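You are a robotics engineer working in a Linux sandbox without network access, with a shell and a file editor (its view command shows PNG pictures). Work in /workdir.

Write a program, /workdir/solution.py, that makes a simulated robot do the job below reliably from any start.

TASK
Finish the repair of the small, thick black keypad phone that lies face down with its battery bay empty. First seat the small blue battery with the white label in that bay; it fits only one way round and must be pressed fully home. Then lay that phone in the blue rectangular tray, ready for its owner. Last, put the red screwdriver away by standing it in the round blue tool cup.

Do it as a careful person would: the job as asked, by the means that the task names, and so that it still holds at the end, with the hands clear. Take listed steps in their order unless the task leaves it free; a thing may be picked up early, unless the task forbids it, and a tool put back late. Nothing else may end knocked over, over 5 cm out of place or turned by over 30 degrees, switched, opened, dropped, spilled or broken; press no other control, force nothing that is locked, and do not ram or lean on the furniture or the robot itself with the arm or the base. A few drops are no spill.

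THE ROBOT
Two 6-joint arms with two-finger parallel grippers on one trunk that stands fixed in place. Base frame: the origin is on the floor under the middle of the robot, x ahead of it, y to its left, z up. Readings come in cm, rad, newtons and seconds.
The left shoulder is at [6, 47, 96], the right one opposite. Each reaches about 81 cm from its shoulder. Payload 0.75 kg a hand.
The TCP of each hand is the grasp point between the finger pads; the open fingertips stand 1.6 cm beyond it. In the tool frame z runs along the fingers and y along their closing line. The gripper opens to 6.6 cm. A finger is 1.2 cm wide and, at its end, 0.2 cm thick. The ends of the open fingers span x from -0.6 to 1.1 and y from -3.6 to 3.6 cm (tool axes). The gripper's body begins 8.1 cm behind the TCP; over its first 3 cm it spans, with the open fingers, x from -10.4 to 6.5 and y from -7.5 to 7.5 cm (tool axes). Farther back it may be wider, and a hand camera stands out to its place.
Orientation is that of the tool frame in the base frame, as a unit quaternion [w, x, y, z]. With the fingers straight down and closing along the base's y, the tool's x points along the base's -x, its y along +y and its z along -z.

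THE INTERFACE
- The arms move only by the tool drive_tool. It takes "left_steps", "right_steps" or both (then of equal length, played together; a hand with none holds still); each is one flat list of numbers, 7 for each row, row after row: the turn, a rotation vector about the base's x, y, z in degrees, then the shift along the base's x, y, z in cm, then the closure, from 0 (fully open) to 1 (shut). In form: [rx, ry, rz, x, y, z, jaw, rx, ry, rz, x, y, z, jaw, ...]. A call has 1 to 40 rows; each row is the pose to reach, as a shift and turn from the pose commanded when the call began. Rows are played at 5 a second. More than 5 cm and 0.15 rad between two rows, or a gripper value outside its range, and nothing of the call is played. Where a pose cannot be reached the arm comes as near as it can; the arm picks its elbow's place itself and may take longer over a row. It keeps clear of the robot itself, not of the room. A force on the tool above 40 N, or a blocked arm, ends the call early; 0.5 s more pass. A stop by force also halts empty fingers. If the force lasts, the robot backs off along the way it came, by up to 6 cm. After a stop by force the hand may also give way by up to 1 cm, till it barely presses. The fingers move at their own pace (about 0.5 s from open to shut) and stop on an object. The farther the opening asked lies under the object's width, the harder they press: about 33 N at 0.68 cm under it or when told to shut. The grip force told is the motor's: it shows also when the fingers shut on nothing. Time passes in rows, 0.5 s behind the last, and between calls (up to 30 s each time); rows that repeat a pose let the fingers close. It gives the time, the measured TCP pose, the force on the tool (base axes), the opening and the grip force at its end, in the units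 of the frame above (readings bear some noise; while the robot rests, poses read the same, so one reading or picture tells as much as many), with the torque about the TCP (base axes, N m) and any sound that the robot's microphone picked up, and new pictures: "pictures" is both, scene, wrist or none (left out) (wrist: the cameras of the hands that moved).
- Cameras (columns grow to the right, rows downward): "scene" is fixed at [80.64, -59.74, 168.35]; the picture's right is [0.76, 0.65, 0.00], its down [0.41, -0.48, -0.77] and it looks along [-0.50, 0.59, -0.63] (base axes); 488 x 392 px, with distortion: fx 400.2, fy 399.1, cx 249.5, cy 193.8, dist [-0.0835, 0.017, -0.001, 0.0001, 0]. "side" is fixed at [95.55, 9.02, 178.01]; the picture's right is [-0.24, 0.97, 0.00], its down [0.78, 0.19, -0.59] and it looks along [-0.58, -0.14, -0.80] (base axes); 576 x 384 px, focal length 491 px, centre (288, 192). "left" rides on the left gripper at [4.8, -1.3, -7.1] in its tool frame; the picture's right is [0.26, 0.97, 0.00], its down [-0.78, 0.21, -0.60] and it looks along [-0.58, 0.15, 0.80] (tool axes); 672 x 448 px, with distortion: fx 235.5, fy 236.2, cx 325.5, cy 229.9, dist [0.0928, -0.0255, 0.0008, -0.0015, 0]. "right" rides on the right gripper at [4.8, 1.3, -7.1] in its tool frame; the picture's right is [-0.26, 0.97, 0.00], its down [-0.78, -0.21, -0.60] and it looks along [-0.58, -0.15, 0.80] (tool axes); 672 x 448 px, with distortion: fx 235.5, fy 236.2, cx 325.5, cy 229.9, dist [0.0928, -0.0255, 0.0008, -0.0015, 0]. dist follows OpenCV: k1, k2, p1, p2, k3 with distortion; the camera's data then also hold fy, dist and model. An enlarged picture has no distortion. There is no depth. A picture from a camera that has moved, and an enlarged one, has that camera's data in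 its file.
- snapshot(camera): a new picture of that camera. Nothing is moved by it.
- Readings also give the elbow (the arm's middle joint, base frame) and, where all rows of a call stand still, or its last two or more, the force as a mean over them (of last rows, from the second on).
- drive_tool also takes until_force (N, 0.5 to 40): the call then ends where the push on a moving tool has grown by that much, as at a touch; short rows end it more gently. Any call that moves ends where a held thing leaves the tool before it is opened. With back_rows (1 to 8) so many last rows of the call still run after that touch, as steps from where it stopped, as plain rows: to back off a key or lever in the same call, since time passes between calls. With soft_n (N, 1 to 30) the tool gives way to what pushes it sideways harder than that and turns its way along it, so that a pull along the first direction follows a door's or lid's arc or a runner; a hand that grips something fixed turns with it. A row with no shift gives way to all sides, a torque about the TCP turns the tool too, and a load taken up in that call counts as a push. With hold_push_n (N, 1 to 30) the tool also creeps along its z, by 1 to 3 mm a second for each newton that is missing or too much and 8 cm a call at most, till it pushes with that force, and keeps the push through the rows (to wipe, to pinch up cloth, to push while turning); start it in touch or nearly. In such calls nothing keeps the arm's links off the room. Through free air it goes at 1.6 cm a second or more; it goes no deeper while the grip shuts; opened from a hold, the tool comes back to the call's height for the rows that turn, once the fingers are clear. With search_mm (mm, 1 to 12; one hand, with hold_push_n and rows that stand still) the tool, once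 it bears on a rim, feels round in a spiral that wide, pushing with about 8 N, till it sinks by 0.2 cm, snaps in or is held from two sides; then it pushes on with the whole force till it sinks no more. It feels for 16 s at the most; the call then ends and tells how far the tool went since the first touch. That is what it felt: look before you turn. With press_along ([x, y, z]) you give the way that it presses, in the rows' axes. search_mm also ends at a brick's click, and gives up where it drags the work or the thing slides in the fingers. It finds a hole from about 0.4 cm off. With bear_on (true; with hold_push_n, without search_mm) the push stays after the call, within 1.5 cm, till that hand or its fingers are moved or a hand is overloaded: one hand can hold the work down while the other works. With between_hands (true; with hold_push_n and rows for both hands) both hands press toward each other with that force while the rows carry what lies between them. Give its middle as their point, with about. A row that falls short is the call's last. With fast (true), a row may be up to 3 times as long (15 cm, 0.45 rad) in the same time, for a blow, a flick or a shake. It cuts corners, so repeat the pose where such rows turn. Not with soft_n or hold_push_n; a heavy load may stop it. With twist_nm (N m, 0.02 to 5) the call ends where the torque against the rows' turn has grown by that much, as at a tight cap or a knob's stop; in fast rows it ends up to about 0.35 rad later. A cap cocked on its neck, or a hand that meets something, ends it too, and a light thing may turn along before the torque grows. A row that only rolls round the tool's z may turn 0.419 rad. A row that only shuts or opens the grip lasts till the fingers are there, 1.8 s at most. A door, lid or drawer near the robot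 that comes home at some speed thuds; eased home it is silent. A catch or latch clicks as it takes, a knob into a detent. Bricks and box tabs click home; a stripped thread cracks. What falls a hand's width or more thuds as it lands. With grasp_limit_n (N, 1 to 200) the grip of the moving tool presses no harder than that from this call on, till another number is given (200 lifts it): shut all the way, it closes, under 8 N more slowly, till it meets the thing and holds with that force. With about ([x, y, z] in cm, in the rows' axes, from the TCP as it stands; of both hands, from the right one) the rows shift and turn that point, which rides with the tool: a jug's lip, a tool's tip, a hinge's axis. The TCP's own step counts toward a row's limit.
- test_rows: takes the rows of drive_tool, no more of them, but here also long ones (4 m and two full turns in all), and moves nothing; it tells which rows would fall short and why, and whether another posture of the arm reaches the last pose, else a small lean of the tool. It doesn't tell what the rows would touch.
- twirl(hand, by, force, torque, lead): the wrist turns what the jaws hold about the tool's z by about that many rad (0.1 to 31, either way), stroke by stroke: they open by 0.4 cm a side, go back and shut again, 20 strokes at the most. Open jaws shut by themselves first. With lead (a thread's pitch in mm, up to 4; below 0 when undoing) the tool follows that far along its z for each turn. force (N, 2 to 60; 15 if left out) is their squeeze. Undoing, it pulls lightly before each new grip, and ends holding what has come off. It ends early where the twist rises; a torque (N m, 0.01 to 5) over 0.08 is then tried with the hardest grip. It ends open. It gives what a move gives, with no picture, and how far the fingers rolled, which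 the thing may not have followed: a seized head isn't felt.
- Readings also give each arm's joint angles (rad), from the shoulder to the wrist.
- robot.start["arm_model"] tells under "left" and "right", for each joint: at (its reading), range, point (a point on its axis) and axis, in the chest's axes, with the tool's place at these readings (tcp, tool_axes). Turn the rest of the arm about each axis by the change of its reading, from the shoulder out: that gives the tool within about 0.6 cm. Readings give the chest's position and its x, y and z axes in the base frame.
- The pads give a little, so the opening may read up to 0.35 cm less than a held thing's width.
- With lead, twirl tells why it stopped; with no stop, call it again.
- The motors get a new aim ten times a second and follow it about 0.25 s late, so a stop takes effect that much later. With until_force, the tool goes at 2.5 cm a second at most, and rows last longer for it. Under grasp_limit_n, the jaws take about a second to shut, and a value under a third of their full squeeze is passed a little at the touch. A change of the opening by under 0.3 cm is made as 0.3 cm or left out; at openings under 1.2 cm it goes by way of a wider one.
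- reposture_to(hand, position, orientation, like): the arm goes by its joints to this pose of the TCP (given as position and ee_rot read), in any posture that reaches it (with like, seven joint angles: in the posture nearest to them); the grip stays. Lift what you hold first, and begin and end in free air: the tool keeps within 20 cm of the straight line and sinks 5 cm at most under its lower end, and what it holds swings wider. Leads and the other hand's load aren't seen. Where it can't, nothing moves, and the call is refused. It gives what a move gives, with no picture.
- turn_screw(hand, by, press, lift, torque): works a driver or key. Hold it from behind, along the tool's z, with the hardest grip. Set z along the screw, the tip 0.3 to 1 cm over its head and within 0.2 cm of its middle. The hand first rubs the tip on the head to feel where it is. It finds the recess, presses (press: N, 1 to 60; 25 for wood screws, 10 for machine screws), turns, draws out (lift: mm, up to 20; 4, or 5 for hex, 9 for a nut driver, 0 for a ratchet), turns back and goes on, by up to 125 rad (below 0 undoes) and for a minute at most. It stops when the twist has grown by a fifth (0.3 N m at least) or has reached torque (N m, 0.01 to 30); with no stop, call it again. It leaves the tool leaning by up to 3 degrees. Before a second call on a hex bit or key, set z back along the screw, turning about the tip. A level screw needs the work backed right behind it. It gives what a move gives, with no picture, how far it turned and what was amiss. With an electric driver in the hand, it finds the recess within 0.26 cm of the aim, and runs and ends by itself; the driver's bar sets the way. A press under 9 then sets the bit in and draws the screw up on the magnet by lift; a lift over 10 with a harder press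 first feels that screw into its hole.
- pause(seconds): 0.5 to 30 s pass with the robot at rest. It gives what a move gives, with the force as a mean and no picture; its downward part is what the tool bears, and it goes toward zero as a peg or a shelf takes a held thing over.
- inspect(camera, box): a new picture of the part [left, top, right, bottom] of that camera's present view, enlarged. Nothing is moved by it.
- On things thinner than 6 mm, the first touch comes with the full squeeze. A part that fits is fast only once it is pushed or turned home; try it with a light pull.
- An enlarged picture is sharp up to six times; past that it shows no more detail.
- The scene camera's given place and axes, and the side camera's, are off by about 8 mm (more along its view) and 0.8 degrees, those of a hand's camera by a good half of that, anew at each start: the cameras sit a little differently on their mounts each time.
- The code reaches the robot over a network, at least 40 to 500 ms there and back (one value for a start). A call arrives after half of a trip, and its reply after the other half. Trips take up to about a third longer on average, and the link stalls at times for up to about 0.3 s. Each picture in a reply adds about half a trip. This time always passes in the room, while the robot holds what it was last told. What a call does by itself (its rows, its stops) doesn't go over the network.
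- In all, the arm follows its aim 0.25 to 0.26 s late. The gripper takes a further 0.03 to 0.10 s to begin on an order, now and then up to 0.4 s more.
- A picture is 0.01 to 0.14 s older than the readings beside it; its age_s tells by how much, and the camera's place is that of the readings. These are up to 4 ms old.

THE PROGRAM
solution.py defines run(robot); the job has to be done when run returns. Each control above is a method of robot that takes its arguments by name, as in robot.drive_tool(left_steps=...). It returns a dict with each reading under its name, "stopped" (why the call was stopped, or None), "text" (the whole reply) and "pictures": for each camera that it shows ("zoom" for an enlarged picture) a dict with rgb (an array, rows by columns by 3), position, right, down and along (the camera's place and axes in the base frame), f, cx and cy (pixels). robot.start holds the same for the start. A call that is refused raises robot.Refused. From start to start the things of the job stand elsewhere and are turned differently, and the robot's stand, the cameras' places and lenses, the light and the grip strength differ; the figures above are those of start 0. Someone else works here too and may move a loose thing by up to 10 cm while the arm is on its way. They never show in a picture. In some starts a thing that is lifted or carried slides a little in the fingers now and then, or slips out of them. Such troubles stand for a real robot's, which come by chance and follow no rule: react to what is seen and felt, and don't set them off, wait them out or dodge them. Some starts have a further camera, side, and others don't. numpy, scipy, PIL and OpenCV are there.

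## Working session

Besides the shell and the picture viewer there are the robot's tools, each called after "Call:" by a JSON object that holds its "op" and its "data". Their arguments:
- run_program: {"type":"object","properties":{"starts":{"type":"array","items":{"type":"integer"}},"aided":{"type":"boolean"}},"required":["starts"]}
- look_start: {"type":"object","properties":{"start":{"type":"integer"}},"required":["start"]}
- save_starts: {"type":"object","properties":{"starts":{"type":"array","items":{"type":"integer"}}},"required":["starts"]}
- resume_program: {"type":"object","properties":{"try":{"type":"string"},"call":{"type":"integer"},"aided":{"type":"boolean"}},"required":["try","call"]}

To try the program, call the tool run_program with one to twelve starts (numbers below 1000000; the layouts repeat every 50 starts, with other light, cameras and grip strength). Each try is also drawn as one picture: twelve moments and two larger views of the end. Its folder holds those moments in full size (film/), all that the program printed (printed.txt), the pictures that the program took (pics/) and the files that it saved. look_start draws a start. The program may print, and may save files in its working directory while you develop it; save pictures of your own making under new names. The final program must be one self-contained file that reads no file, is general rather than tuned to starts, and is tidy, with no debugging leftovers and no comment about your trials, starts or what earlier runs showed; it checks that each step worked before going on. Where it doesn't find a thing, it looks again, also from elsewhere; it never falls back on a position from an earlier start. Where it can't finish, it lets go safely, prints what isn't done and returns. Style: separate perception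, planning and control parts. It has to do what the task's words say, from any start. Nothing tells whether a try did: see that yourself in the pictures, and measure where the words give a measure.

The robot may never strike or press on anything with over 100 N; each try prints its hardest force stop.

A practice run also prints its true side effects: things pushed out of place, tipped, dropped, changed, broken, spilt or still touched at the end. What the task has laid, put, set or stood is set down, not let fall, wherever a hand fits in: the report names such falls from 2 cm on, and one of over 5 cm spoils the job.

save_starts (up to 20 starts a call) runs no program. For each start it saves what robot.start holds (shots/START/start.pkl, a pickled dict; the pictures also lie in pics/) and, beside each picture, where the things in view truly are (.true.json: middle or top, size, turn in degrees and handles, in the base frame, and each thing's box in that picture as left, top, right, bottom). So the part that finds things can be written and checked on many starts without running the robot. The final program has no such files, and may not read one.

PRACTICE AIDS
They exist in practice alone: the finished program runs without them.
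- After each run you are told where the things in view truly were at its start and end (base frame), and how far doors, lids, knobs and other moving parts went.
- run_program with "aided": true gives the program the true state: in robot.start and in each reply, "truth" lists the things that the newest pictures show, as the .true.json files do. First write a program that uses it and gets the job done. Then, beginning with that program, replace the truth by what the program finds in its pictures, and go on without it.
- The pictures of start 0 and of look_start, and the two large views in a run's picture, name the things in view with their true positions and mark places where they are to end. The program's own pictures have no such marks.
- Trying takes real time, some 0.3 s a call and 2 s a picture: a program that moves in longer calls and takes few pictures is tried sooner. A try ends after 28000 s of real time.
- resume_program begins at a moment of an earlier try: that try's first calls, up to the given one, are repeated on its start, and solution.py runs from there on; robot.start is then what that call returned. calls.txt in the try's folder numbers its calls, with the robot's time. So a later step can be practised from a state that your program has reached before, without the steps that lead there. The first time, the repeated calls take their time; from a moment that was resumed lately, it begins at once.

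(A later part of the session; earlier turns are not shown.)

```bash
cd /workdir; cat src/p4_control.py
```

```text
# ---------------------------------------------------------------- control: the arms

class Setback(Exception):
    """Something went wrong that a fresh attempt may put right."""


class Lost(Setback):
    """A thing was not found anywhere."""


class Arm:
    """One arm with its gripper and camera.

    The readings are off by a lean and an offset that change slowly with the posture. They are
    measured against things that lie flat, and `pose` and all targets are free of them.
    """
    play = np.array([2.5, 19, 5, 1, 2, 2]) * 1e-3
    sag = np.array([0, 26, 0, 0, 0, 0]) * 1e-3
    least_bend = 0.5

    def __init__(self, robot, side):
        self.robot, self.side = robot, side
        self.kinematics = Kinematics(robot.start, side)
        self.lean, self.offset, self.mount = np.eye(3), np.zeros(3), np.eye(4)
        self.hand, self.jaw, self.snap_heard, self.failed_holds = Hand(), 0.0, False, []
        self.note(robot.start)
        self.first_picture, self.first_reading = robot.start["pictures"][side], self.reading

    def note(self, reply):
        w, x, y, z = reply[self.side + "_ee_rot"]
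        self.reading = pose_of(Rotation.from_quat([x, y, z, w]).as_matrix(), reply[self.side + "_position"])
        self.hand.opening = float(reply[self.side + "_opening"])
        self.bears_on = reply[self.side + "_wrist_force"][2] > 15

    @property
    def pose(self):
        return pose_of(self.lean @ self.reading[:3, :3], self.reading[:3, 3] + self.offset)

    def as_read(self, pose):
        return pose_of(self.lean.T @ pose[:3, :3], pose[:3, 3] - self.offset)

    def strain(self, poses, slack=1.0):
        return self.kinematics.strain(poses, slack)

    def levelled(self, seen, yaw=None):
        """The turn about the tool that makes a pose level, and gives it this yaw if given; and the pose so turned."""
        rotation = rotation_by(unit(np.cross(seen[:3, 2], (0, 0, 1))) * tilt_of(seen))
        if yaw is not None:
            rotation = rotation_by((0, 0, yaw - yaw_of(rotation @ seen[:3, :3]))) @ rotation
        tool = self.pose[:3, 3]
        return rotation, pose_of(rotation @ seen[:3, :3], tool + rotation @ (seen[:3, 3] - tool))

    def drive(self, readings, **options):
        """Play a row for each of these poses, given as they would be read."""
        base, reply = self.reading, None
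        for first in range(0, len(readings), 40):
            chunk = readings[first:first + 40]
            rows = [[*np.degrees(rotation_vector(pose @ inverse(base))), *(pose - base)[:3, 3], self.jaw] for pose in chunk]
            reply = self.robot.drive_tool(**{self.side + "_steps": np.ravel(rows).tolist()}, **options)
            self.note(reply)
            self.snap_heard |= any(sound in reply["text"].partition("heard:")[2] for sound in ("snap", "click"))
            base = chunk[-1]
            if reply["stopped"]:
                break
        return reply

    def rows(self, corners, stride):
        """Poses that lead through the corners, each joint pushed through its play and let off at the end, less the arm's sag."""
        start = joints = self.kinematics.joints(self.reading)
        points = []
        for corner in corners:
            target = self.kinematics.joints(self.as_read(corner), self.least_bend)
            change = target - joints
            span = max(np.abs(change[:3]) @ (60, 60, 45) + np.abs(change[3:5]).sum() * 20, np.abs(change[5]) * 28)
            if span < 0.02:
                continue
            push = np.clip(change / 0.002, -1, 1) * self.play
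            points += [point + push for point in [joints, *between(joints, target, int(span / stride) + 1), target]]
            joints = target
        poses = [self.reading]
        for point in points + [joints]:
            pose = self.kinematics.forward(point - self.sag * (np.sin(point) - np.sin(start)))
            distance, angle = gap(poses[-1], pose)
            count = int(max(distance / 4.8, angle / 0.145)) + 1
            poses += [blend(poses[-1], pose, (step + 1) / count) for step in range(count)]
        return poses[1:]

    def move(self, *corners, stride=4.0):
        reply = self.drive(self.rows(corners, stride))
        if self.hand.load and self.hand.opening < 0.5 * HANDLING[self.hand.load].width:
            raise Setback(f"the {self.hand.load.name} slipped out of the fingers")
        if reply["stopped"]:
            raise Setback(f"the {self.side} arm was stopped: {reply['stopped']}")

    def slide(self, target, stride=1.5):
        """Move along a straight line."""
        count = int(gap(self.pose, target)[0] / 5) + 1
        self.move(*(blend(self.pose, target, (step + 1) / count) for step in range(count)), stride=stride)

    def settle(self, target, tolerance=0.1, goes=4):
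        """Move straight to a near target, and correct until the reading is within the tolerance or the hand bears on something."""
        for _ in range(goes):
            distance, angle = gap(self.pose, target)
            if distance + 4 * angle < tolerance or self.bears_on and target[2, 3] < self.pose[2, 3]:
                break
            self.slide(target)

    def touch_down(self, target, tolerance):
        """Lower the load to where it rests. It may touch early, and then every correction only adds to the push."""
        self.settle(target, tolerance, goes=2)

    def rise(self, height):
        """Move straight up. After a press that takes several goes, since the soft joints unwind first."""
        target = shift(z=height) @ self.pose
        for _ in range(6):
            self.slide(target)
            if target[2, 3] - self.pose[2, 3] < 0.3 + 0.2 * height:
                break

    def travel(self, target, things):
        corners = route(self.kinematics, self.pose, target, self.hand, things)
        if corners is None:
            raise Setback(f"the {self.side} hand has no clear way")
        self.move(*corners, stride=3.0 if self.hand.load else 4.0)

    def set_opening(self, opening):
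        self.jaw = float(np.clip(1 - opening / FULL_OPENING, 0, 1))
        self.drive([self.reading] * 2)

    def press(self, force, way=np.zeros(3)):
        """Press straight down for some seconds, then go along a level way while pressing on."""
        stroke = between(self.reading, shift(*way) @ self.reading, int(np.linalg.norm(way) / 0.4) + 1)
        self.drive([self.reading] * 14 + stroke, hold_push_n=force, press_along=[0, 0, -1])

    def eye(self):
        """The hand's camera in the tool frame, with the fingers and the load marked as hidden."""
        view = View(self.first_picture, self.mount @ inverse(self.first_reading))
        for hull in self.hand.hulls():
            view.hide(hull)
        return view

    def calibrate(self):
        """Find how the camera sits on its mount, from the open fingers before two backgrounds."""
        first = View(self.first_picture, inverse(self.first_reading))
        sighting = find_fingers([first, View(zoom(self.robot, self.side, first, FINGERS.corners, 1.0), inverse(self.reading))])
        self.mount = inverse(sighting.pose)
        return sighting.support > 0.5

    def view(self, points=None, margin=0.0):
        """A new picture with the fingers marked as hidden, enlarged around some points if these are given."""
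        if points is None:
            picture = self.robot.snapshot(camera=self.side)["pictures"][self.side]
        else:
            picture = zoom(self.robot, self.side, self.eye(), apply(inverse(self.pose), points), margin)
        view = View(picture, self.pose @ self.mount @ inverse(self.reading))
        for hull in finger_hulls(self.hand.opening):
            view.hide(apply(self.pose, hull))
        return view


def zoom(robot, camera, view, points, margin):
    """An enlarged picture of what a camera's view shows of some points and a margin around them."""
    pixels, pad = view.project(points), margin * view.scale(points)
    low = np.clip(pixels.min(0) - pad, 0, view.size - 60)
    high = np.clip(pixels.max(0) + pad, low + 60, view.size)
    return robot.inspect(camera=camera, box=[int(value) for value in (*low, *high)])["pictures"]["zoom"]


# ---------------------------------------------------------------- control: looking

class FixedCamera:
    """A camera in the room. It remembers where it saw things that no hand has touched since.

    Its offset is measured against the first sighting of such a thing by a hand's camera.
    """

    def __init__(self, robot, name, arms):
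        self.robot, self.name, self.arms = robot, name, arms
        self.eye = np.array(robot.start["pictures"][name]["position"])
        self.seen, self.offset = {}, None

    def view(self, points=None, margin=0.0):
        """A new picture with the hands marked as hidden, enlarged around some points if these are given."""
        if points is None:
            view = View(self.robot.snapshot(camera=self.name)["pictures"][self.name])
        else:
            view = View(zoom(self.robot, self.name, View(self.robot.start["pictures"][self.name]), points, margin))
        for arm in self.arms:
            for hull in arm.hand.hulls() + HAND_PARTS:
                view.hide(apply(arm.pose, hull), 0.6)
        return view

    def view_of(self, area):
        return self.view(box(area[:2], area[2:], (COUNTER_Z, COUNTER_Z + 4)))

    def grounded(self, shape, pose):
        """A sighting slid along its ray to the counter, since the ray is known better than the distance."""
        return slid_to(COUNTER_Z + shape.rest_height, pose, self.eye)

    def hanging_over(self, cup, held, pivot):
        """Where a held screwdriver is seen to be against a cup that is taken to stand at this pose, or None."""
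        view = self.view(np.vstack([apply(held, SCREWDRIVER.corners), apply(cup, CUP.corners)]), 4.0)
        sighting = recognise(CUP, view, cup, 2.0)
        if sighting:
            view.pose = shift(*(cup - self.grounded(CUP, sighting.pose))[:3, 3]) @ view.pose
            sighting = recognise_hanging(view, held, pivot)
        return sighting.pose if sighting else None

    def corrected(self, pose):
        return pose if self.offset is None else shift(*self.offset) @ pose


class Lookout:
    """Keeps the poses of the things that no hand holds, as the cameras show them."""
    area = (22, 72, -44, 48)
    tiles = ((24, 64, -38, 2), (24, 64, -16, 24), (24, 64, 6, 46))

    def __init__(self, robot, arms):
        self.cameras = [FixedCamera(robot, name, arms) for name in ("side", "scene") if name in robot.start["pictures"]]
        self.things = {}

    def put(self, shape, pose):
        """Note a thing's pose. What lies on the thing goes along."""
        if shape in self.things:
            pose = like(shape, pose, self.things[shape])
            for rider in riders_of(shape, self.things):
                self.things[rider] = pose @ inverse(self.things[shape]) @ self.things[rider]
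        self.things[shape] = pose

    def touch(self, shape):
        """Note that a thing may have been shifted or turned."""
        for camera in self.cameras:
            camera.seen.pop(shape, None)

    def take(self, shape):
        """Strike a thing off; gives its pose."""
        self.touch(shape)
        return self.things.pop(shape)

    def witness(self, shape, pose):
        """The fixed camera that saw a thing at about this pose, or None."""
        return next((camera for camera in self.cameras
                     if shape in camera.seen and not has_moved(shape, pose, camera.corrected(camera.seen[shape]), 4.5)), None)

    def rests(self, shape, pose):
        """Whether a thing seen at this pose lies on the bare counter."""
        if not shape.may_lean or self.witness(shape, pose) and lies_flat(shape, self.things[shape]) and tilt_of(pose) < 0.2:
            return True
        level = abs(pose[2, 3] - COUNTER_Z - shape.rest_height) < 2.3 and tilt_of(pose) < 0.13
        return level and not supports_of(shape, pose, self.things)

    def put_as_seen(self, shape, pose):
        self.put(shape, laid_flat(shape, pose) if self.rests(shape, pose) else pose)

    def look_of(self, shape):
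        return PHONE_BACK if shape is PHONE and riders_of(PHONE, self.things) else shape

    def is_masked(self, shape):
        """Whether a thing may not be recognised for what lies on it."""
        return shape is PHONE and any(covers_plate(rider, self.things) for rider in riders_of(PHONE, self.things))

    def spot(self, shape, view, area, enlarged):
        """Search a view for a thing; gives the likely pose that an enlarged picture bears out best, or None.

        A battery's plain back is too like other things to be looked for far from where the battery was.
        """
        def confirmed(candidates):
            for candidate in candidates:
                if candidate.support > 0.6 * shape.least_support:
                    close = enlarged(apply(candidate.pose, shape.corners), 2.5)
                    sighting = recognise(self.look_of(shape), close, candidate.pose, 2.0)
                    if sighting and in_plain_view(shape, close, sighting):
                        yield sighting

        if shape is BATTERY_BACK:
            area = around(self.things[shape], 15)
        for lift in (0.0, 1.4, 3.0) if shape.may_lean and shape in self.things else (0.0,):
            sighting = best_of(confirmed(search(self.look_of(shape), view, area, lift)[:2]))
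            if sighting:
                return sighting.pose
        return None

    def locate(self, camera, shape, view, area):
        """Search a fixed camera's view for a thing; gives its pose, or None."""
        pose = self.spot(shape, view, area, camera.view)
        if pose is None or supports_of(shape, camera.corrected(pose), self.things):
            return pose
        return camera.grounded(shape, pose)

    def note(self, camera, shape, pose):
        """Note a fixed camera's sighting."""
        self.touch(shape)
        self.put_as_seen(shape, camera.corrected(pose))
        camera.seen[shape] = pose

    def find(self, shapes):
        """Search the fixed cameras' pictures: where the things last were, whole, and in parts. Gives those not found."""
        missing = list(shapes)
        last = [around(self.things[shape], 14) for shape in shapes if shape in self.things]
        for area, camera in itertools.product((*last, self.area, *self.tiles), self.cameras):
            view = missing and (camera.view() if area is self.area else camera.view_of(area))
            for shape in list(missing):
                pose = self.locate(camera, shape, view, area)
                if pose is not None:
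                    self.note(camera, shape, pose)
                    missing.remove(shape)
        return missing

    def watch(self, shape):
        """Look for a thing with the fixed cameras around where it was; gives the camera that sees it, and its pose there."""
        area = around(self.things[shape], 13)
        for camera in sorted(self.cameras, key=lambda camera: shape not in camera.seen):
            pose = self.locate(camera, shape, camera.view_of(area), area)
            if pose is not None:
                return camera, pose
        return None, None

    def was_moved(self, shape):
        """Whether a fixed camera shows a thing at another place than before; that place is noted."""
        camera, pose = self.watch(shape)
        moved = camera and (has_moved(shape, pose, camera.seen[shape], 1.5) if shape in camera.seen
                            else has_moved(shape, camera.corrected(pose), self.things[shape], 4.5))
        if moved:
            self.note(camera, shape, pose)
        return bool(moved)

    def sighting(self, arm, shape, doubt):
        """A hand camera's sighting of a thing, or None. The hand's lean makes the doubt grow with the distance."""
        guess = self.things[shape]
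        doubt *= max(np.linalg.norm((arm.pose @ arm.eye().pose - guess)[:3, 3]) / 13, 1)
        return recognise(self.look_of(shape), self.covered(arm.view(apply(guess, shape.corners), doubt + 0.4), arm, shape), guess, doubt)

    def look(self, arm, shape, doubt):
        """Sight a thing with a hand's camera where it is expected; tells whether it was seen."""
        sighting = self.sighting(arm, shape, doubt)
        if sighting:
            self.accept(arm, shape, sighting.pose)
        return sighting is not None

    def glance(self, arm, shape, doubt):
        """Sight a thing on the side, if enough of it shows, and learn nothing else from it."""
        sighting = self.sighting(arm, shape, doubt)
        if sighting and sighting.seen > 0.45:
            self.put_as_seen(shape, sighting.pose)

    def look_around(self, arm, shape, area):
        """Search all of a hand camera's picture for a thing; tells whether it was seen."""
        def view(*part):
            return self.covered(arm.view(*part), arm, None)

        pose = self.spot(shape, view(), area, view)
        if pose is not None:
            self.accept(arm, shape, pose)
        return pose is not None

    def covered(self, view, arm, shape):
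        """The view with what the hand's load covers marked as hidden, and what lies on the thing."""
        if arm.hand.load:
            view.hide(apply(arm.pose @ arm.hand.grip, arm.hand.load.corners))
        for rider in riders_of(shape, self.things):
            view.hide(apply(self.things[rider], rider.corners))
        return view

    def measure_grip(self, arm):
        """Measure how the load lies in the hand; tells whether it was seen."""
        load, expected = arm.hand.load, arm.pose @ arm.hand.grip
        sighting = recognise_held(load, arm.view(apply(expected, load.corners), 1.5), expected, arm.hand.pivot())
        if sighting:
            arm.hand.grip = inverse(arm.pose) @ sighting.pose
        return sighting is not None

    def measure_over_cup(self, arm):
        """Measure with the fixed cameras how the held screwdriver hangs over the cup; tells how many saw both.

        Its turn is taken as a swing in the grip and a lean of the arm, its level shift as an error in the cup's place.
        """
        cup, held, pivot = self.things[CUP], arm.pose @ arm.hand.grip, arm.hand.pivot()
        sightings = [(camera.eye, camera.hanging_over(cup, held, pivot)) for camera in self.cameras]
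        sightings = [(eye, seen) for eye, seen in sightings if seen is not None]
        (x, y, z), swing, roll = triangulate(held, pivot, sightings)
        arm.hand.grip = nudged(arm.hand.grip, np.array([0, 0, 0, swing, 0, 0]), pivot)
        arm.lean, arm.offset = rotation_by(roll * held[:3, 2]) @ arm.lean, arm.offset + (0, 0, z)
        self.put(CUP, shift(-x, -y) @ cup)
        return len(sightings)

    def accept(self, arm, shape, seen):
        """Note a hand camera's sighting, and learn from it the errors of the arm and of the fixed camera."""
        camera = self.witness(shape, seen)
        if self.rests(shape, seen):
            rotation, level = arm.levelled(seen, yaw_of(like(shape, camera.seen[shape], seen)) if camera else None)
            seen = laid_flat(shape, level)
            arm.lean, arm.offset = rotation @ arm.lean, arm.offset + (seen - level)[:3, 3]
        self.put(shape, seen)
        if camera and camera.offset is None:
            camera.offset = (seen - camera.seen[shape])[:3, 3] * (1, 1, 0)
            for other in without(camera.seen, shape):
                self.things[other] = camera.corrected(self.things[other])
```

```bash
cd /workdir; cat src/p5_job.py
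```

```text
# ---------------------------------------------------------------- control: handling things

class Worker:
    """Finds, picks up and sets down things with the two arms."""

    def __init__(self, robot):
        self.arms = [Arm(robot, side) for side in ("left", "right")]
        self.lookout = Lookout(robot, self.arms)
        self.things = self.lookout.things
        self.ground = self.errors_at_grip = None
        self.astray = {}

    def holder(self, shape):
        return next((arm for arm in self.arms if arm.hand.load is shape), None)

    def park(self, arm):
        """Take an empty hand up and aside, out of the cameras' and the other arm's way."""
        target = shift(25, 0.87 * arm.kinematics.shoulder[1], COUNTER_Z + 23) @ turn("y", np.pi)
        if not arm.hand.load and gap(arm.pose, target)[0] > 4:
            arm.travel(target, self.things)

    def engage(self, arm):
        """Make an empty hand ready for work."""
        for other in self.arms:
            if other is not arm:
                self.park(other)
        arm.set_opening(FULL_OPENING)

    def survey(self, shapes):
        """Calibrate the hands' cameras, find the things, and note the free ground that they mark out."""
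        for arm in self.arms:
            self.park(arm)
            for sideways in (0, 6, -6):
                arm.settle(shift(y=sideways) @ arm.pose, 2.0)
                if arm.calibrate():
                    break
        self.find([shape for shape in shapes if shape not in self.things])
        self.ground = Ground(self.things)

    def clear_hands(self):
        for arm in self.arms:
            if arm.hand.load:
                self.put_down(arm)
            self.park(arm)

    def start_afresh(self, shapes):
        """Empty and park the hands, and give up what is believed about the places of these things."""
        self.clear_hands()
        self.astray.update({shape: None for shape in shapes if shape in self.things and not self.lookout.is_masked(shape)})

    def find(self, shapes):
        """Find things anywhere: with the fixed cameras, again with the hands aside, then with the hands' cameras.

        A battery that has gone astray and isn't found is next looked for with its other side up.
        """
        missing = self.lookout.find(shapes)
        if missing:
            self.clear_hands()
            missing = self.lookout.find(missing)
        for arm, (x, y) in itertools.product(self.arms, ((32, 0.6), (32, 0.2), (42, 0.3), (44, 0.65))):
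            if missing:
                self.engage(arm)
                arm.travel(shift(x, y * arm.kinematics.shoulder[1], COUNTER_Z + 20) @ turn("y", np.pi - 0.2), self.things)
                missing = [shape for shape in missing if not self.lookout.look_around(arm, shape, self.lookout.area)]
        for shape in missing:
            if shape in OTHER_SIDE and shape in self.astray:
                self.lookout.put(OTHER_SIDE[shape], self.lookout.take(shape))
                self.astray[OTHER_SIDE[shape]] = self.astray.pop(shape)
        if missing:
            raise Lost("cannot find the " + " and the ".join(shape.name for shape in missing))

    def find_astray(self):
        """Find what has gone astray, first with the hand that lost it. What isn't flat and by itself gets a close look."""
        astray = dict(self.astray)
        self.find([shape for shape, arm in astray.items()
                   if not (arm and self.lookout.look_around(arm, shape, around(self.things[shape], 13)))])
        self.astray.clear()
        for shape in astray:
            if shape.may_lean and (not lies_flat(shape, self.things[shape]) or neighbours_of(shape, self.things)):
                self.visit(shape)

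    def visit(self, shape):
        """Look at a thing from above with whichever hand gets there best; gives that arm."""
        pose = self.things[shape]
        top = shift(*pose[:2, 3], apply(pose, shape.corners)[:, 2].max() + 1.0) @ turn("z", yaw_of(pose))
        arm, tool = self.reach(top, np.radians(np.arange(0, 360, 30)), without(self.things, shape))
        self.examine(arm, shape, inverse(pose) @ tool, 1.0, 1.5)
        return arm

    def reach(self, pose, yaws, things):
        """An arm, made ready, and its tool pose for bringing the fingertips to a pose."""
        plan = plan_touch(self.arms, pose, yaws, things)
        if plan is None:
            raise Setback("no hand gets there")
        self.engage(plan[0])
        return plan

    def examine(self, arm, shape, work, doubt, lowest):
        """Look at a thing from near a tool pose given in its frame; if need be from farther off."""
        for farther in (0, 1, 2):
            shown = {self.lookout.look_of(thing): self.things[thing] for thing in self.stack(shape)}
            pose = viewpoint(arm, shown, self.things[shape] @ work, self.things, self.ground, doubt + farther, lowest + 2 * farther)
            if pose is not None:
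                arm.travel(pose, self.things)
                if self.sight(arm, self.stack(shape), min(2 * doubt + farther, 2.0)):
                    return
        self.start_afresh(self.stack(shape))
        raise Setback(f"the {shape.name} cannot be seen from near")

    def stack(self, shape):
        return [*supports_of(shape, self.things[shape], self.things), shape]

    def sight(self, arm, stack, doubt):
        """Sight a stack of things from the bottom up, then its top's neighbours; tells whether the stack was seen."""
        shape = stack[-1]
        for thing in stack:
            before = self.things[thing]
            if not self.lookout.look(arm, thing, doubt) and (thing is shape or not self.lookout.is_masked(thing)):
                self.watch(thing)
                if not self.lookout.look_around(arm, thing, around(before, 13)):
                    return False
            if has_moved(thing, self.things[thing], before):
                raise Setback(f"the {thing.name} has moved")
        for thing in neighbours_of(shape, self.things):
            if thing not in stack and doubt > 0.5:
                self.lookout.glance(arm, thing, doubt)
        return True

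    def follow(self, arm, shape):
        """Sight a thing anew during close work."""
        if not self.sight(arm, [shape], 0.3):
            raise Setback(f"the {shape.name} is lost from sight")

    def check_grip(self, arm, shallowest=np.inf):
        """Measure how the load lies in the hand. One that isn't recognised there, or is held too high up, is put down."""
        load = arm.hand.load
        seen = self.lookout.measure_grip(arm)
        if not seen:
            arm.rise(1.0)
            seen = self.lookout.measure_grip(arm)
        if not seen or apply(inverse(arm.hand.grip), FINGERTIP)[2] > shallowest:
            self.put_down(arm)
            self.astray[load] = arm
            raise Setback(f"the {load.name} has shifted in the fingers")

    def watch(self, *shapes):
        for shape in shapes:
            if self.lookout.was_moved(shape):
                raise Setback(f"the {shape.name} has moved")

    def plan(self, shape, destination, arms=None, former=None):
        plan = plan_transfer(arms or self.arms, shape, destination, self.things, former)
        if plan is None:
            raise Setback(f"no grip brings the {shape.name} there")
        return plan

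    def pick_up(self, shape, destination):
        """Grip a thing in a way that also reaches the destination, and lift it; gives the arm.

        Until then the hold counts as failed.
        """
        handling, plan = HANDLING[shape], self.plan(shape, destination)
        arm, over = plan.arm, np.ptp(shape.corners[:, 2]) + 0.4
        self.engage(arm)
        self.examine(arm, shape, plan.hold, 2.0, over + 2.5)
        self.watch(CUP, TRAY)
        hold = self.plan(shape, destination, [arm], plan).hold
        arm.failed_holds.append((shape, hold))
        arm.set_opening(max(handling.opening, 4.5))
        self.examine(arm, shape, hold, 0.4, over)
        arm.set_opening(handling.opening)
        arm.settle(self.things[shape] @ shift(z=over) @ hold, 0.25)
        arm.settle(self.things[shape] @ hold)
        if shape is not SCREWDRIVER:
            self.follow(arm, shape)
            arm.settle(self.things[shape] @ hold, 0.13)
        arm.set_opening(0.0)
        self.lookout.touch(shape)
        if abs(arm.hand.opening - handling.width + 0.1) > 0.45:
            self.astray[shape] = arm
            raise Setback(f"the grip missed the {shape.name}")
        self.errors_at_grip = arm.lean, arm.offset
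        arm.hand.load, arm.hand.grip = shape, inverse(arm.pose) @ self.lookout.take(shape)
        arm.rise(2.0)
        self.check_grip(arm, handling.shallowest)
        arm.failed_holds.pop()
        return arm

    def let_go(self, arm, spare):
        """Open the fingers by so much, and note where the load is."""
        load, pose = arm.hand.load, arm.pose @ arm.hand.grip
        arm.hand.load = None
        arm.set_opening(HANDLING[load].width + spare)
        self.lookout.put(load, pose)

    def put_on_counter(self, arm, spot):
        shape = arm.hand.load
        arm.lean, arm.offset = self.errors_at_grip
        arm.travel(shift(z=2.5) @ spot @ inverse(arm.hand.grip), self.things)
        self.lookout.measure_grip(arm)
        arm.settle(shift(z=0.8) @ spot @ inverse(arm.hand.grip), 0.4)
        arm.touch_down(shift(z=0.2) @ spot @ inverse(arm.hand.grip), 0.25)
        self.let_go(arm, 1.4)
        self.lookout.put(shape, laid_flat(shape, self.things[shape]))
        arm.rise(3.0)

    def put_down(self, arm):
        """Lay a hand's load on the nearest free spot; if there is none, gently on whatever is under it."""
        spot = nearest_spot(arm, self.things, self.ground)
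        if spot is not None:
            self.put_on_counter(arm, spot)
            return
        for _ in range(1 + int(height_of(arm.pose, arm.hand) / 3)):
            arm.press(2)
        self.astray[arm.hand.load] = arm
        self.let_go(arm, 1.4)
        arm.rise(3.0)

    def drag(self, shape):
        """Draw a thing away from its neighbours with the shut fingers' tips on its top."""
        spot = dragging_spot(shape, self.things[shape])
        arm, tool = self.reach(spot, np.radians(np.arange(0, 360, 30)), without(self.things, shape))
        self.examine(arm, shape, inverse(self.things[shape]) @ tool, 0.8, 2.5)
        tool = shift(*(dragging_spot(shape, self.things[shape]) - spot)[:3, 3]) @ tool
        way = plan_drag(arm, tool, shape, self.things, self.ground)
        arm.set_opening(0.0)
        arm.settle(shift(z=2.5) @ tool, 0.4)
        arm.settle(shift(z=0.5) @ tool, 0.25)
        arm.press(3, way)
        self.lookout.put(shape, laid_flat(shape, shift(*way) @ self.lookout.take(shape)))
        self.astray[shape] = arm
        arm.rise(5.0)
        arm.set_opening(FULL_OPENING)
        self.find_astray()

    def free(self, shape):
        for _ in range(2):
            if is_stuck(shape, self.things):
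                self.drag(shape)

    def move_within_reach(self, shape):
        """Bring a thing to a better spot first, if what is to be done with it is hard or impossible where it lies."""
        direct = onward_cost(self.arms, shape, self.things)
        if direct > 4.5:
            spot, cost = plan_detour(self.arms, shape, self.things, self.ground)
            if cost + 1.0 < direct:
                self.put_on_counter(self.pick_up(shape, on_counter(spot)), spot)
            elif np.isinf(direct) and shape is not PHONE:
                self.drag(shape)

    def drop_useless_grip(self, shape):
        arm = self.holder(shape)
        if arm and plan_transfer([arm], shape, DESTINATIONS[shape], self.things) is None:
            self.put_down(arm)

    def take(self, shape):
        """The arm that holds a thing so that it reaches its destination; the thing is picked up or gripped anew if need be."""
        self.drop_useless_grip(shape)
        if self.holder(shape):
            return self.holder(shape)
        self.free(shape)
        self.move_within_reach(shape)
        return self.pick_up(shape, DESTINATIONS[shape])

    def recover(self):
        """After a setback: note what has slipped out of a hand, and take the hands off the things."""
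        for arm in self.arms:
            load = arm.hand.load
            if load and arm.hand.opening < 0.5 * HANDLING[load].width:
                self.lookout.put(load, laid_flat(load, arm.pose @ arm.hand.grip))
                arm.hand.load, self.astray[load] = None, arm
            if not arm.hand.load and arm.jaw == 1.0 and arm.hand.opening > 0.5:
                arm.set_opening(min(arm.hand.opening + 1.0, FULL_OPENING))
            for _ in range(4):
                if height_of(arm.pose, arm.hand) < 2.0 or clearance(arm.pose, Hand(FULL_OPENING), self.things) < 0.3:
                    arm.rise(2.5)
            if arm in self.astray.values():
                arm.set_opening(FULL_OPENING)


# ---------------------------------------------------------------- the job

class Repair:
    """The three steps. Each starts from whatever state it finds and returns only once its result has been seen."""

    def __init__(self, robot):
        self.worker = Worker(robot)
        self.lookout, self.things = self.worker.lookout, self.worker.things

    def survey(self):
        self.worker.survey((BATTERY, PHONE, TRAY, CUP, SCREWDRIVER))

    def seat_battery(self):
        worker = self.worker
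        if worker.holder(PHONE) or worker.holder(BATTERY_BACK):
            worker.clear_hands()
        worker.find_astray()
        if BATTERY_BACK in self.things:
            self.turn_battery_over()
        worker.drop_useless_grip(BATTERY)
        if worker.holder(BATTERY):
            self.lay_in_bay(worker.holder(BATTERY))
        elif not over_bay(against_seat(self.things)):
            worker.free(BATTERY)
            if BATTERY not in riders_of(PHONE, self.things):
                worker.move_within_reach(PHONE)
            self.lay_in_bay(worker.take(BATTERY))
        elif not in_bay(against_seat(self.things)):
            if is_stuck(BATTERY, self.things):
                self.slide_into_bay()
            else:
                self.lay_in_bay(worker.take(BATTERY))
        self.press_home()
        LOADED_PHONE.note_battery(against_seat(self.things))
        self.lookout.take(BATTERY)
        self.lookout.put(LOADED_PHONE, self.lookout.take(PHONE))

    def turn_battery_over(self):
        """Stand a battery that has fallen on its label on end, and let it tip onto its back."""
        worker = self.worker
        worker.free(BATTERY_BACK)
        destination = tipping_onto(*free_spots(BATTERY_BACK, self.things, worker.ground))
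        pose = better_end(worker.arms, destination, self.things)
        if pose is None:
            worker.drag(BATTERY_BACK)
            raise Setback("no grip turns the battery over")
        self.things[BATTERY_BACK] = pose
        arm = worker.pick_up(BATTERY_BACK, destination)
        tool = worker.plan(BATTERY_BACK, destination).goal @ inverse(arm.hand.grip)
        arm.travel(shift(z=destination.rise) @ tool, self.things)
        arm.touch_down(tool, 0.4)
        worker.let_go(arm, 2.5)
        self.lookout.put(BATTERY, laid_flat(BATTERY, self.lookout.take(BATTERY_BACK)))
        worker.astray[BATTERY] = None
        arm.rise(5.0)
        worker.park(arm)
        worker.find_astray()

    def lay_in_bay(self, arm):
        worker = self.worker

        def above(rise):
            """The tool's pose with the battery over its seat and the fingertips so far over the rim."""
            tool = self.things[PHONE] @ PHONE.seat @ inverse(arm.hand.grip)
            return shift(z=PHONE.rim + rise - height_of(tool, Hand(arm.hand.opening))) @ tool

        worker.examine(arm, PHONE, PHONE.seat @ inverse(arm.hand.grip), 1.0, 2.2)
        worker.plan(BATTERY, IN_BAY)
        worker.check_grip(arm)
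        worker.examine(arm, PHONE, PHONE.seat @ inverse(arm.hand.grip), 0.3, 1.5)
        arm.settle(above(0.7), 0.2)
        for rise in (0.5, 0.12, 0.12, 0.12):
            arm.settle(above(rise))
            worker.check_grip(arm)
            worker.follow(arm, PHONE)
            distance, angle = gap(arm.pose, above(0.12))
            if distance + 3 * angle < 0.13:
                break
        if apart(arm.pose, above(0.12)) > 0.2:
            raise Setback("the battery cannot be brought over the bay")
        worker.let_go(arm, 1.2)
        self.lookout.put(BATTERY, self.things[PHONE] @ PHONE.seat)
        arm.rise(2.0)

    def slide_into_bay(self):
        """Cage a battery that hangs on the bay's side between the fingertips, and slide it to the middle."""
        worker = self.worker
        x, y = against_seat(self.things)[:2, 3]
        middle = self.things[PHONE] @ PHONE.seat @ shift(0, y, PHONE.rim + 0.12 - PHONE.seat[2, 3])
        arm, tool = worker.reach(middle, (np.pi / 2, -np.pi / 2), without(self.things, PHONE, BATTERY))
        hold = inverse(self.things[PHONE]) @ tool
        worker.examine(arm, BATTERY, inverse(self.things[BATTERY]) @ tool, 0.5, 1.5)
        for rise in (1.2, 0):
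            arm.settle(self.things[PHONE] @ shift(x, 0, rise) @ hold, 0.15)
        arm.set_opening(HANDLING[BATTERY].width + 0.2)
        arm.settle(self.things[PHONE] @ hold)
        arm.set_opening(HANDLING[BATTERY].opening)
        self.lookout.put(BATTERY, self.things[PHONE] @ PHONE.seat @ shift(y=y))
        arm.rise(2.0)

    def press_home(self):
        """Press the battery's middle with the fingertips, harder each time, until it is seen to be home."""
        worker = self.worker
        top = self.things[PHONE] @ PHONE.seat @ shift(z=BATTERY.top + 0.1)
        arm, tool = worker.reach(top, np.radians(np.arange(0, 360, 30)), without(self.things, PHONE, BATTERY))
        hold = inverse(self.things[PHONE]) @ tool

        def measure():
            arm.set_opening(FULL_OPENING)
            worker.examine(arm, BATTERY, inverse(self.things[BATTERY]) @ self.things[PHONE] @ hold, 0.6, 2.0)
            if not in_bay(against_seat(self.things)):
                raise Setback("the battery lies askew")
            return against_seat(self.things)

        before = measure()
        self.lookout.touch(PHONE)
        for force in (8, 16, 24, 30):
            arm.set_opening(1.0)
            arm.settle(shift(z=0.4) @ self.things[PHONE] @ hold, 0.2)
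            arm.press(force)
            arm.rise(2.0)
            if is_home(measure(), before, any(arm.snap_heard for arm in worker.arms)):
                return
        raise Setback("the battery does not go home")

    def lay_phone(self):
        worker = self.worker
        worker.find_astray()
        if worker.holder(LOADED_PHONE) or not in_tray(self.things):
            self.lower_into_tray(worker.take(LOADED_PHONE))
        worker.visit(LOADED_PHONE)
        if not in_tray(self.things):
            raise Setback("the phone does not lie in the tray")

    def lower_into_tray(self, arm):
        worker = self.worker
        for doubt, lowest in ((0.8, IN_TRAY.rise + 0.3), (0.3, IN_TRAY.rise)):
            goal = worker.plan(LOADED_PHONE, IN_TRAY).goal
            worker.examine(arm, TRAY, goal @ inverse(arm.hand.grip), doubt, lowest)
            worker.check_grip(arm)
        tool = self.things[TRAY] @ goal @ inverse(arm.hand.grip)
        arm.settle(shift(z=IN_TRAY.rise - 0.3) @ tool, 0.2)
        arm.settle(shift(z=2.0) @ tool, 0.3)
        arm.touch_down(shift(z=0.1) @ tool, 0.2)
        worker.let_go(arm, 0.5)
        arm.rise(IN_TRAY.rise + 0.5)

    def stand_screwdriver(self):
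        worker = self.worker
        beside_cup = SCREWDRIVER in worker.astray and apart(self.things[SCREWDRIVER], self.things[CUP]) < 9
        if not (beside_cup and self.seen_in_cup()):
            worker.find_astray()
            self.lower_into_cup(worker.take(SCREWDRIVER))
            if not self.seen_in_cup():
                raise Setback("the screwdriver is not in the cup")

    def aim_at_cup(self, arm):
        """Bring the held screwdriver over the cup; gives the tool's pose with it standing inside.

        Unless two fixed cameras show both, the hand's camera also looks at the cup from beside it.
        """
        worker = self.worker

        def inside():
            return self.things[CUP] @ goal @ inverse(arm.hand.grip)

        for attempt in range(5):
            goal = worker.plan(SCREWDRIVER, IN_CUP).goal
            arm.travel(shift(z=IN_CUP.rise) @ inside(), self.things)
            worker.watch(CUP)
            worker.check_grip(arm)
            if self.lookout.measure_over_cup(arm) < 2 and attempt == 0:
                for doubt in (2.5, 1.8):
                    worker.examine(arm, CUP, dipped(goal @ inverse(arm.hand.grip)), doubt, 2.0)
            elif apart(arm.pose, inside()) < 1.2 and gap(arm.pose, inside())[1] < 0.12 + 0.02 * attempt:
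                return inside()
        raise Setback("the screwdriver cannot be brought over the cup")

    def lower_into_cup(self, arm):
        worker, tool = self.worker, self.aim_at_cup(arm)
        arm.settle(shift(z=IN_CUP.rise) @ tool, 0.5)
        for rise in (6.0, 2.5):
            arm.slide(shift(z=rise) @ tool, 2.5)
            if (arm.pose - tool)[2, 3] > rise + 1.2:
                arm.rise(IN_CUP.rise - rise)
                raise Setback("the screwdriver meets the cup's rim")
        arm.touch_down(tool, 0.35)
        worker.let_go(arm, 1.8)
        worker.astray[SCREWDRIVER] = arm
        arm.rise(1.5)
        arm.slide(shift(z=1.0) @ arm.pose @ shift(z=-8))

    def seen_in_cup(self):
        self.worker.clear_hands()
        camera, cup = self.lookout.watch(CUP)
        return bool(camera) and red_in_cup(camera.view(apply(cup, CUP.corners), 1.0), cup) > 0.6


def persist(robot, worker, step, shapes, attempts):
    """Run a step, and again after each setback; gives the last setback if it never succeeds.

    When a setback repeats itself, the step's things are looked for afresh.
    """
    setbacks = []
    while len(setbacks) < attempts:
        try:
            if setbacks:
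                worker.recover()
            if len(setbacks) > 1 and str(setbacks[-1]) == str(setbacks[-2]):
                worker.start_afresh(shapes)
            step()
            return None
        except (Setback, robot.Refused) as setback:
            print("setback:", setback)
            setbacks.append(setback)
            if sum(isinstance(earlier, Lost) for earlier in setbacks) > 3:
                break
    return setbacks[-1]


def run(robot):
    repair = Repair(robot)
    steps = [("finding the things", repair.survey, ()),
             ("seating the battery", repair.seat_battery, (PHONE, BATTERY, BATTERY_BACK)),
             ("laying the phone in the tray", repair.lay_phone, (TRAY, LOADED_PHONE)),
             ("standing the screwdriver in the cup", repair.stand_screwdriver, (CUP, SCREWDRIVER))]
    for index, (name, step, shapes) in enumerate(steps):
        trouble = persist(robot, repair.worker, step, shapes, 14)
        if trouble:
            print("Not done:", ", ".join(name for name, _, _ in steps[index:]) + ";", trouble)
            break
    else:
        print("Done: the battery is home, the phone lies in the tray and the screwdriver stands in the cup.")
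    if persist(robot, repair.worker, repair.worker.clear_hands, (), 3):
        print("Not done: taking the hands clear.")
```

```bash
cd /workdir; ls runs/051_start517; sed -n 1,200p runs/051_start517/calls.txt | cut -c1-260 | tail -n +95 | head -40; cat dev/tail.py
```

```text
calls.txt
film
film.png
log.txt
pics
printed.txt
solution.py
v001_Batter.pkl
v002_Phone.pkl
v003_Tray.pkl
v004_Cup.pkl
v005_Screwd.pkl
v006_Screwd.pkl
v007_Phone_FAIL.pkl
v008_Phone.pkl
v009_Phone.pkl
v010_Phone_FAIL.pkl
v011_Phone.pkl
v012_Phone.pkl
v013_Batter.pkl
v014_Cup.pkl
v015_Tray.pkl
v016_Batter.pkl
v017_Batter.pkl
v018_held.pkl
v019_Phone.pkl
v020_held.pkl
v021_Phone.pkl
v022_held.pkl
v023_Phone.pkl
v024_held.pkl
v025_Phone.pkl
v026_held.pkl
v027_Phone.pkl
v028_held.pkl
v029_Phone.pkl
v030_held.pkl
v031_Phone.pkl
v032_PhoneB.pkl
v033_Batter.pkl
v034_PhoneB.pkl
v035_Batter.pkl
v036_Loaded.pkl
v037_Cup.pkl
v038_Tray.pkl
v039_Loaded.pkl
v040_Loaded.pkl
v041_held.pkl
v042_Tray.pkl
v043_held.pkl
v044_Tray.pkl
v045_held.pkl
v046_Tray.pkl
v047_Loaded.pkl
v048_Screwd.pkl
v049_Cup.pkl
v050_Screwd.pkl
v051_held.pkl
v052_Cup.pkl
v053_held.pkl
v054_Cup.pkl
v055_hang.pkl
v056_Cup.pkl
v057_Cup.pkl
v058_Cup.pkl
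v059_held.pkl
v060_Cup.pkl
v061_hang.pkl
v062_Cup.pkl
v063_red.pkl
95 178.5 s drive_tool
96 179.8 s drive_tool
97 180.1 s inspect
98 180.6 s inspect
99 181.1 s inspect
100 181.5 s inspect
101 182.0 s inspect
102 183.8 s drive_tool
103 185.7 s drive_tool
104 185.9 s inspect
105 187.3 s drive_tool
106 189.4 s drive_tool
107 191.0 s drive_tool
108 192.5 s drive_tool
109 194.1 s drive_tool
110 194.3 s inspect
111 196.1 s drive_tool
112 197.9 s drive_tool
113 200.0 s drive_tool
114 200.2 s inspect
115 209.3 s drive_tool
116 213.8 s drive_tool
117 214.1 s inspect
118 214.9 s inspect
119 217.0 s drive_tool
120 217.2 s inspect
121 217.7 s inspect
122 221.2 s drive_tool
123 222.8 s drive_tool
124 224.3 s drive_tool
125 226.5 s drive_tool
126 228.6 s drive_tool
127 230.3 s drive_tool
128 231.8 s drive_tool
129 234.8 s drive_tool
130 236.2 s drive_tool
131 238.8 s drive_tool
132 239.1 s inspect
133 239.5 s inspect
134 244.8 s drive_tool


import pickle, time, sys, traceback
np.set_printoptions(suppress=True,precision=2,linewidth=170)
LOG=open('log.txt','w'); CLK=[0.0,0]; TRUTH={}
def log(*a): print('%3d %6.1f'%(CLK[1],CLK[0]),*a,file=LOG,flush=True)
NAMES={'battery':'blue battery','phone':'keypad phone','phone with its battery':'keypad phone','tray':'blue parts tray','cup':'blue tool cup','screwdriver':'red screwdriver'}
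def P6(p): return np.r_[p[:3,3],np.degrees(rotation_vector(p))]
def terr(shape,p):
    t=TRUTH.get(NAMES[shape.name])
    if not t: return ''
    return 'TRUE err (%.1f %.1f %.1f) foot %.1f'%(p[0,3]-t['centre'][0],p[1,3]-t['centre'][1],(np.degrees(yaw_of(p))-t['yaw']+180)%360-180,t['foot_top_z'][0])
COUNT=[0]
def keep(view,items,tag):
    COUNT[0]+=1; n='v%03d_%s'%(COUNT[0],tag)
    pickle.dump((cv2.imencode('.png',np.uint8(view.rgb))[1],{k:(v if k!='hidden' else cv2.imencode('.png',v)[1]) for k,v in view.__dict__.items() if k not in('rgb','_images')},[(type(s).__name__,p) for s,p in items],dict(TRUTH)),open(n+'.pkl','wb'))
    return n
class Spy:
    def __init__(s,robot): s.robot=robot; s.start=robot.start; s.Refused=robot.Refused; TRUTH.update({t['name']:t for t in robot.start.get('truth',[])})
    def __getattr__(s,n):
        def f(**kw):
            CLK[1]+=1
            r=getattr(s.robot,n)(**kw); CLK[0]=r.get('clock',CLK[0])
            TRUTH.update({t['name']:t for t in r.get('truth',[])})
            if r.get('stopped'): log('STOPPED',r['stopped'])
            if 'heard:' in r['text']: log('HEARD',r['text'].partition('heard:')[2].split('\n')[0])
            for side in ('left','right'):
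                f=r.get(side+'_wrist_force')
                if f is not None and side+'_steps' in kw and abs(f[2])>11: log('FORCE',side,f)
            return r
        return f
def wrap(owner,name,after):
    f=globals()[name] if owner is None else getattr(owner,name)
    def g(*a,**k):
        r=f(*a,**k); after(r,*a,**k); return r
    if owner is None: globals()[name]=g
    else: setattr(owner,name,g)
def _rec(r,shape,view,guess,doubt):
    n=keep(view,[(shape,r.pose if r else guess),(shape,guess)],type(shape).__name__[:6]+('' if r else '_FAIL'))
    log(n,'doubt',doubt,*(('sup %.2f seen %.2f'%(r.support,r.seen),'delta',P6(inverse(guess)@r.pose),terr(shape,r.pose)) if r else ()))
wrap(None,'recognise',_rec)
def _held(r,shape,view,guess,pivot):
    n=keep(view,[(shape,r.pose if r else guess),(shape,guess)],'held'+('' if r else '_FAIL'))
    log(n,*(('sup %.2f seen %.2f'%(r.support,r.seen),'delta',P6(inverse(guess)@r.pose)) if r else ()))
wrap(None,'recognise_held',_held)
def _hang(r,view,guess,pivot):
    n=keep(view,[(SCREWDRIVER,r.pose if r else guess),(SCREWDRIVER,guess)],'hang'+('' if r else '_FAIL'))
    log(n,*(('sup %.2f'%r.support,'delta',P6(inverse(guess)@r.pose)) if r else ()))
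wrap(None,'recognise_hanging',_hang)
wrap(None,'find_fingers',lambda r,v:log('fingers %.2f'%r.support,P6(r.pose)))
wrap(None,'red_in_cup',lambda r,v,c:log(keep(v,[(CUP,c)],'red'),'red',r))
wrap(None,'viewpoint',lambda r,arm,shown,work,*a:log('  viewpoint',[s.name[:7] for s in shown],None if r is None else (r-work)[:3,3]))
wrap(None,'plan_detour',lambda r,*a:log('detour',None if r[0] is None else P6(r[0]),r[1]))
wrap(Lookout,'accept',lambda r,l,arm,*a:log('  lean',arm.side,np.degrees(Rotation.from_matrix(arm.lean).as_rotvec()),'dz %.2f'%arm.offset[2]))
wrap(Arm,'settle',lambda r,arm,t,*a,**k:log('  settle',(arm.pose-t)[:3,3],'%.1f'%np.degrees(gap(arm.pose,t)[1]),'h %.2f'%height_of(arm.pose,arm.hand)))
wrap(Arm,'travel',lambda r,arm,t,*a:log('  travel',arm.side,t[:3,3],'err',(arm.pose-t)[:3,3],'%.1f'%np.degrees(gap(arm.pose,t)[1]),'q',arm.kinematics.joints(arm.reading)))
wrap(Arm,'set_opening',lambda r,arm,o:log('  GRIP',arm.hand.opening) if o==0 else None)
wrap(Arm,'press',lambda r,arm,f,*a:log('PRESS',f,arm.snap_heard,'h %.2f'%height_of(arm.pose,arm.hand)))
wrap(Arm,'slide',lambda r,arm,t,*a:log('    slide',(arm.pose-t)[:3,3],'%.1f'%np.degrees(gap(arm.pose,t)[1])))
wrap(None,'in_bay',lambda r,o:log('BAY',r,P6(o)))
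wrap(None,'in_tray',lambda r,t:log('TRAY',r,P6(inverse(t[TRAY])@t[LOADED_PHONE])))
wrap(Lookout,'was_moved',lambda r,l,s:log('  watch',[s.name] if r else []))
wrap(None,'plan_drag',lambda r,arm,tool,shape,things,g:log('DRAG',shape.name,r,P6(things[shape]),'tilt %.0f'%np.degrees(tilt_of(things[shape]))))
wrap(Worker,'let_go',lambda r,*a:log('LET GO'))
wrap(Worker,'plan',lambda r,w,shape,*a:log('PLAN',shape.name,r.arm.side,'cost %.1f'%r.cost,'y %.1f tilt %.0f roll %.0f'%(apply(r.hold,FINGERTIP)[1],-np.degrees(np.arcsin(r.hold[2,0])),np.degrees(np.arcsin(r.hold[2,1]))),'cam %+d'%np.sign(r.hold[1,0]),'goal tilt %.0f'%np.degrees(np.arccos(-(r.goal@r.hold)[2,2]))))
_print=print
def print(*a,**k):
    if not k:
        log('>>>',*a)
        if a[0]!='setback:': _print(*a)
    else: _print(*a,**k)
_run=run
def run(robot):
    try: _run(Spy(robot))
    except Exception: log(traceback.format_exc()); raise
```

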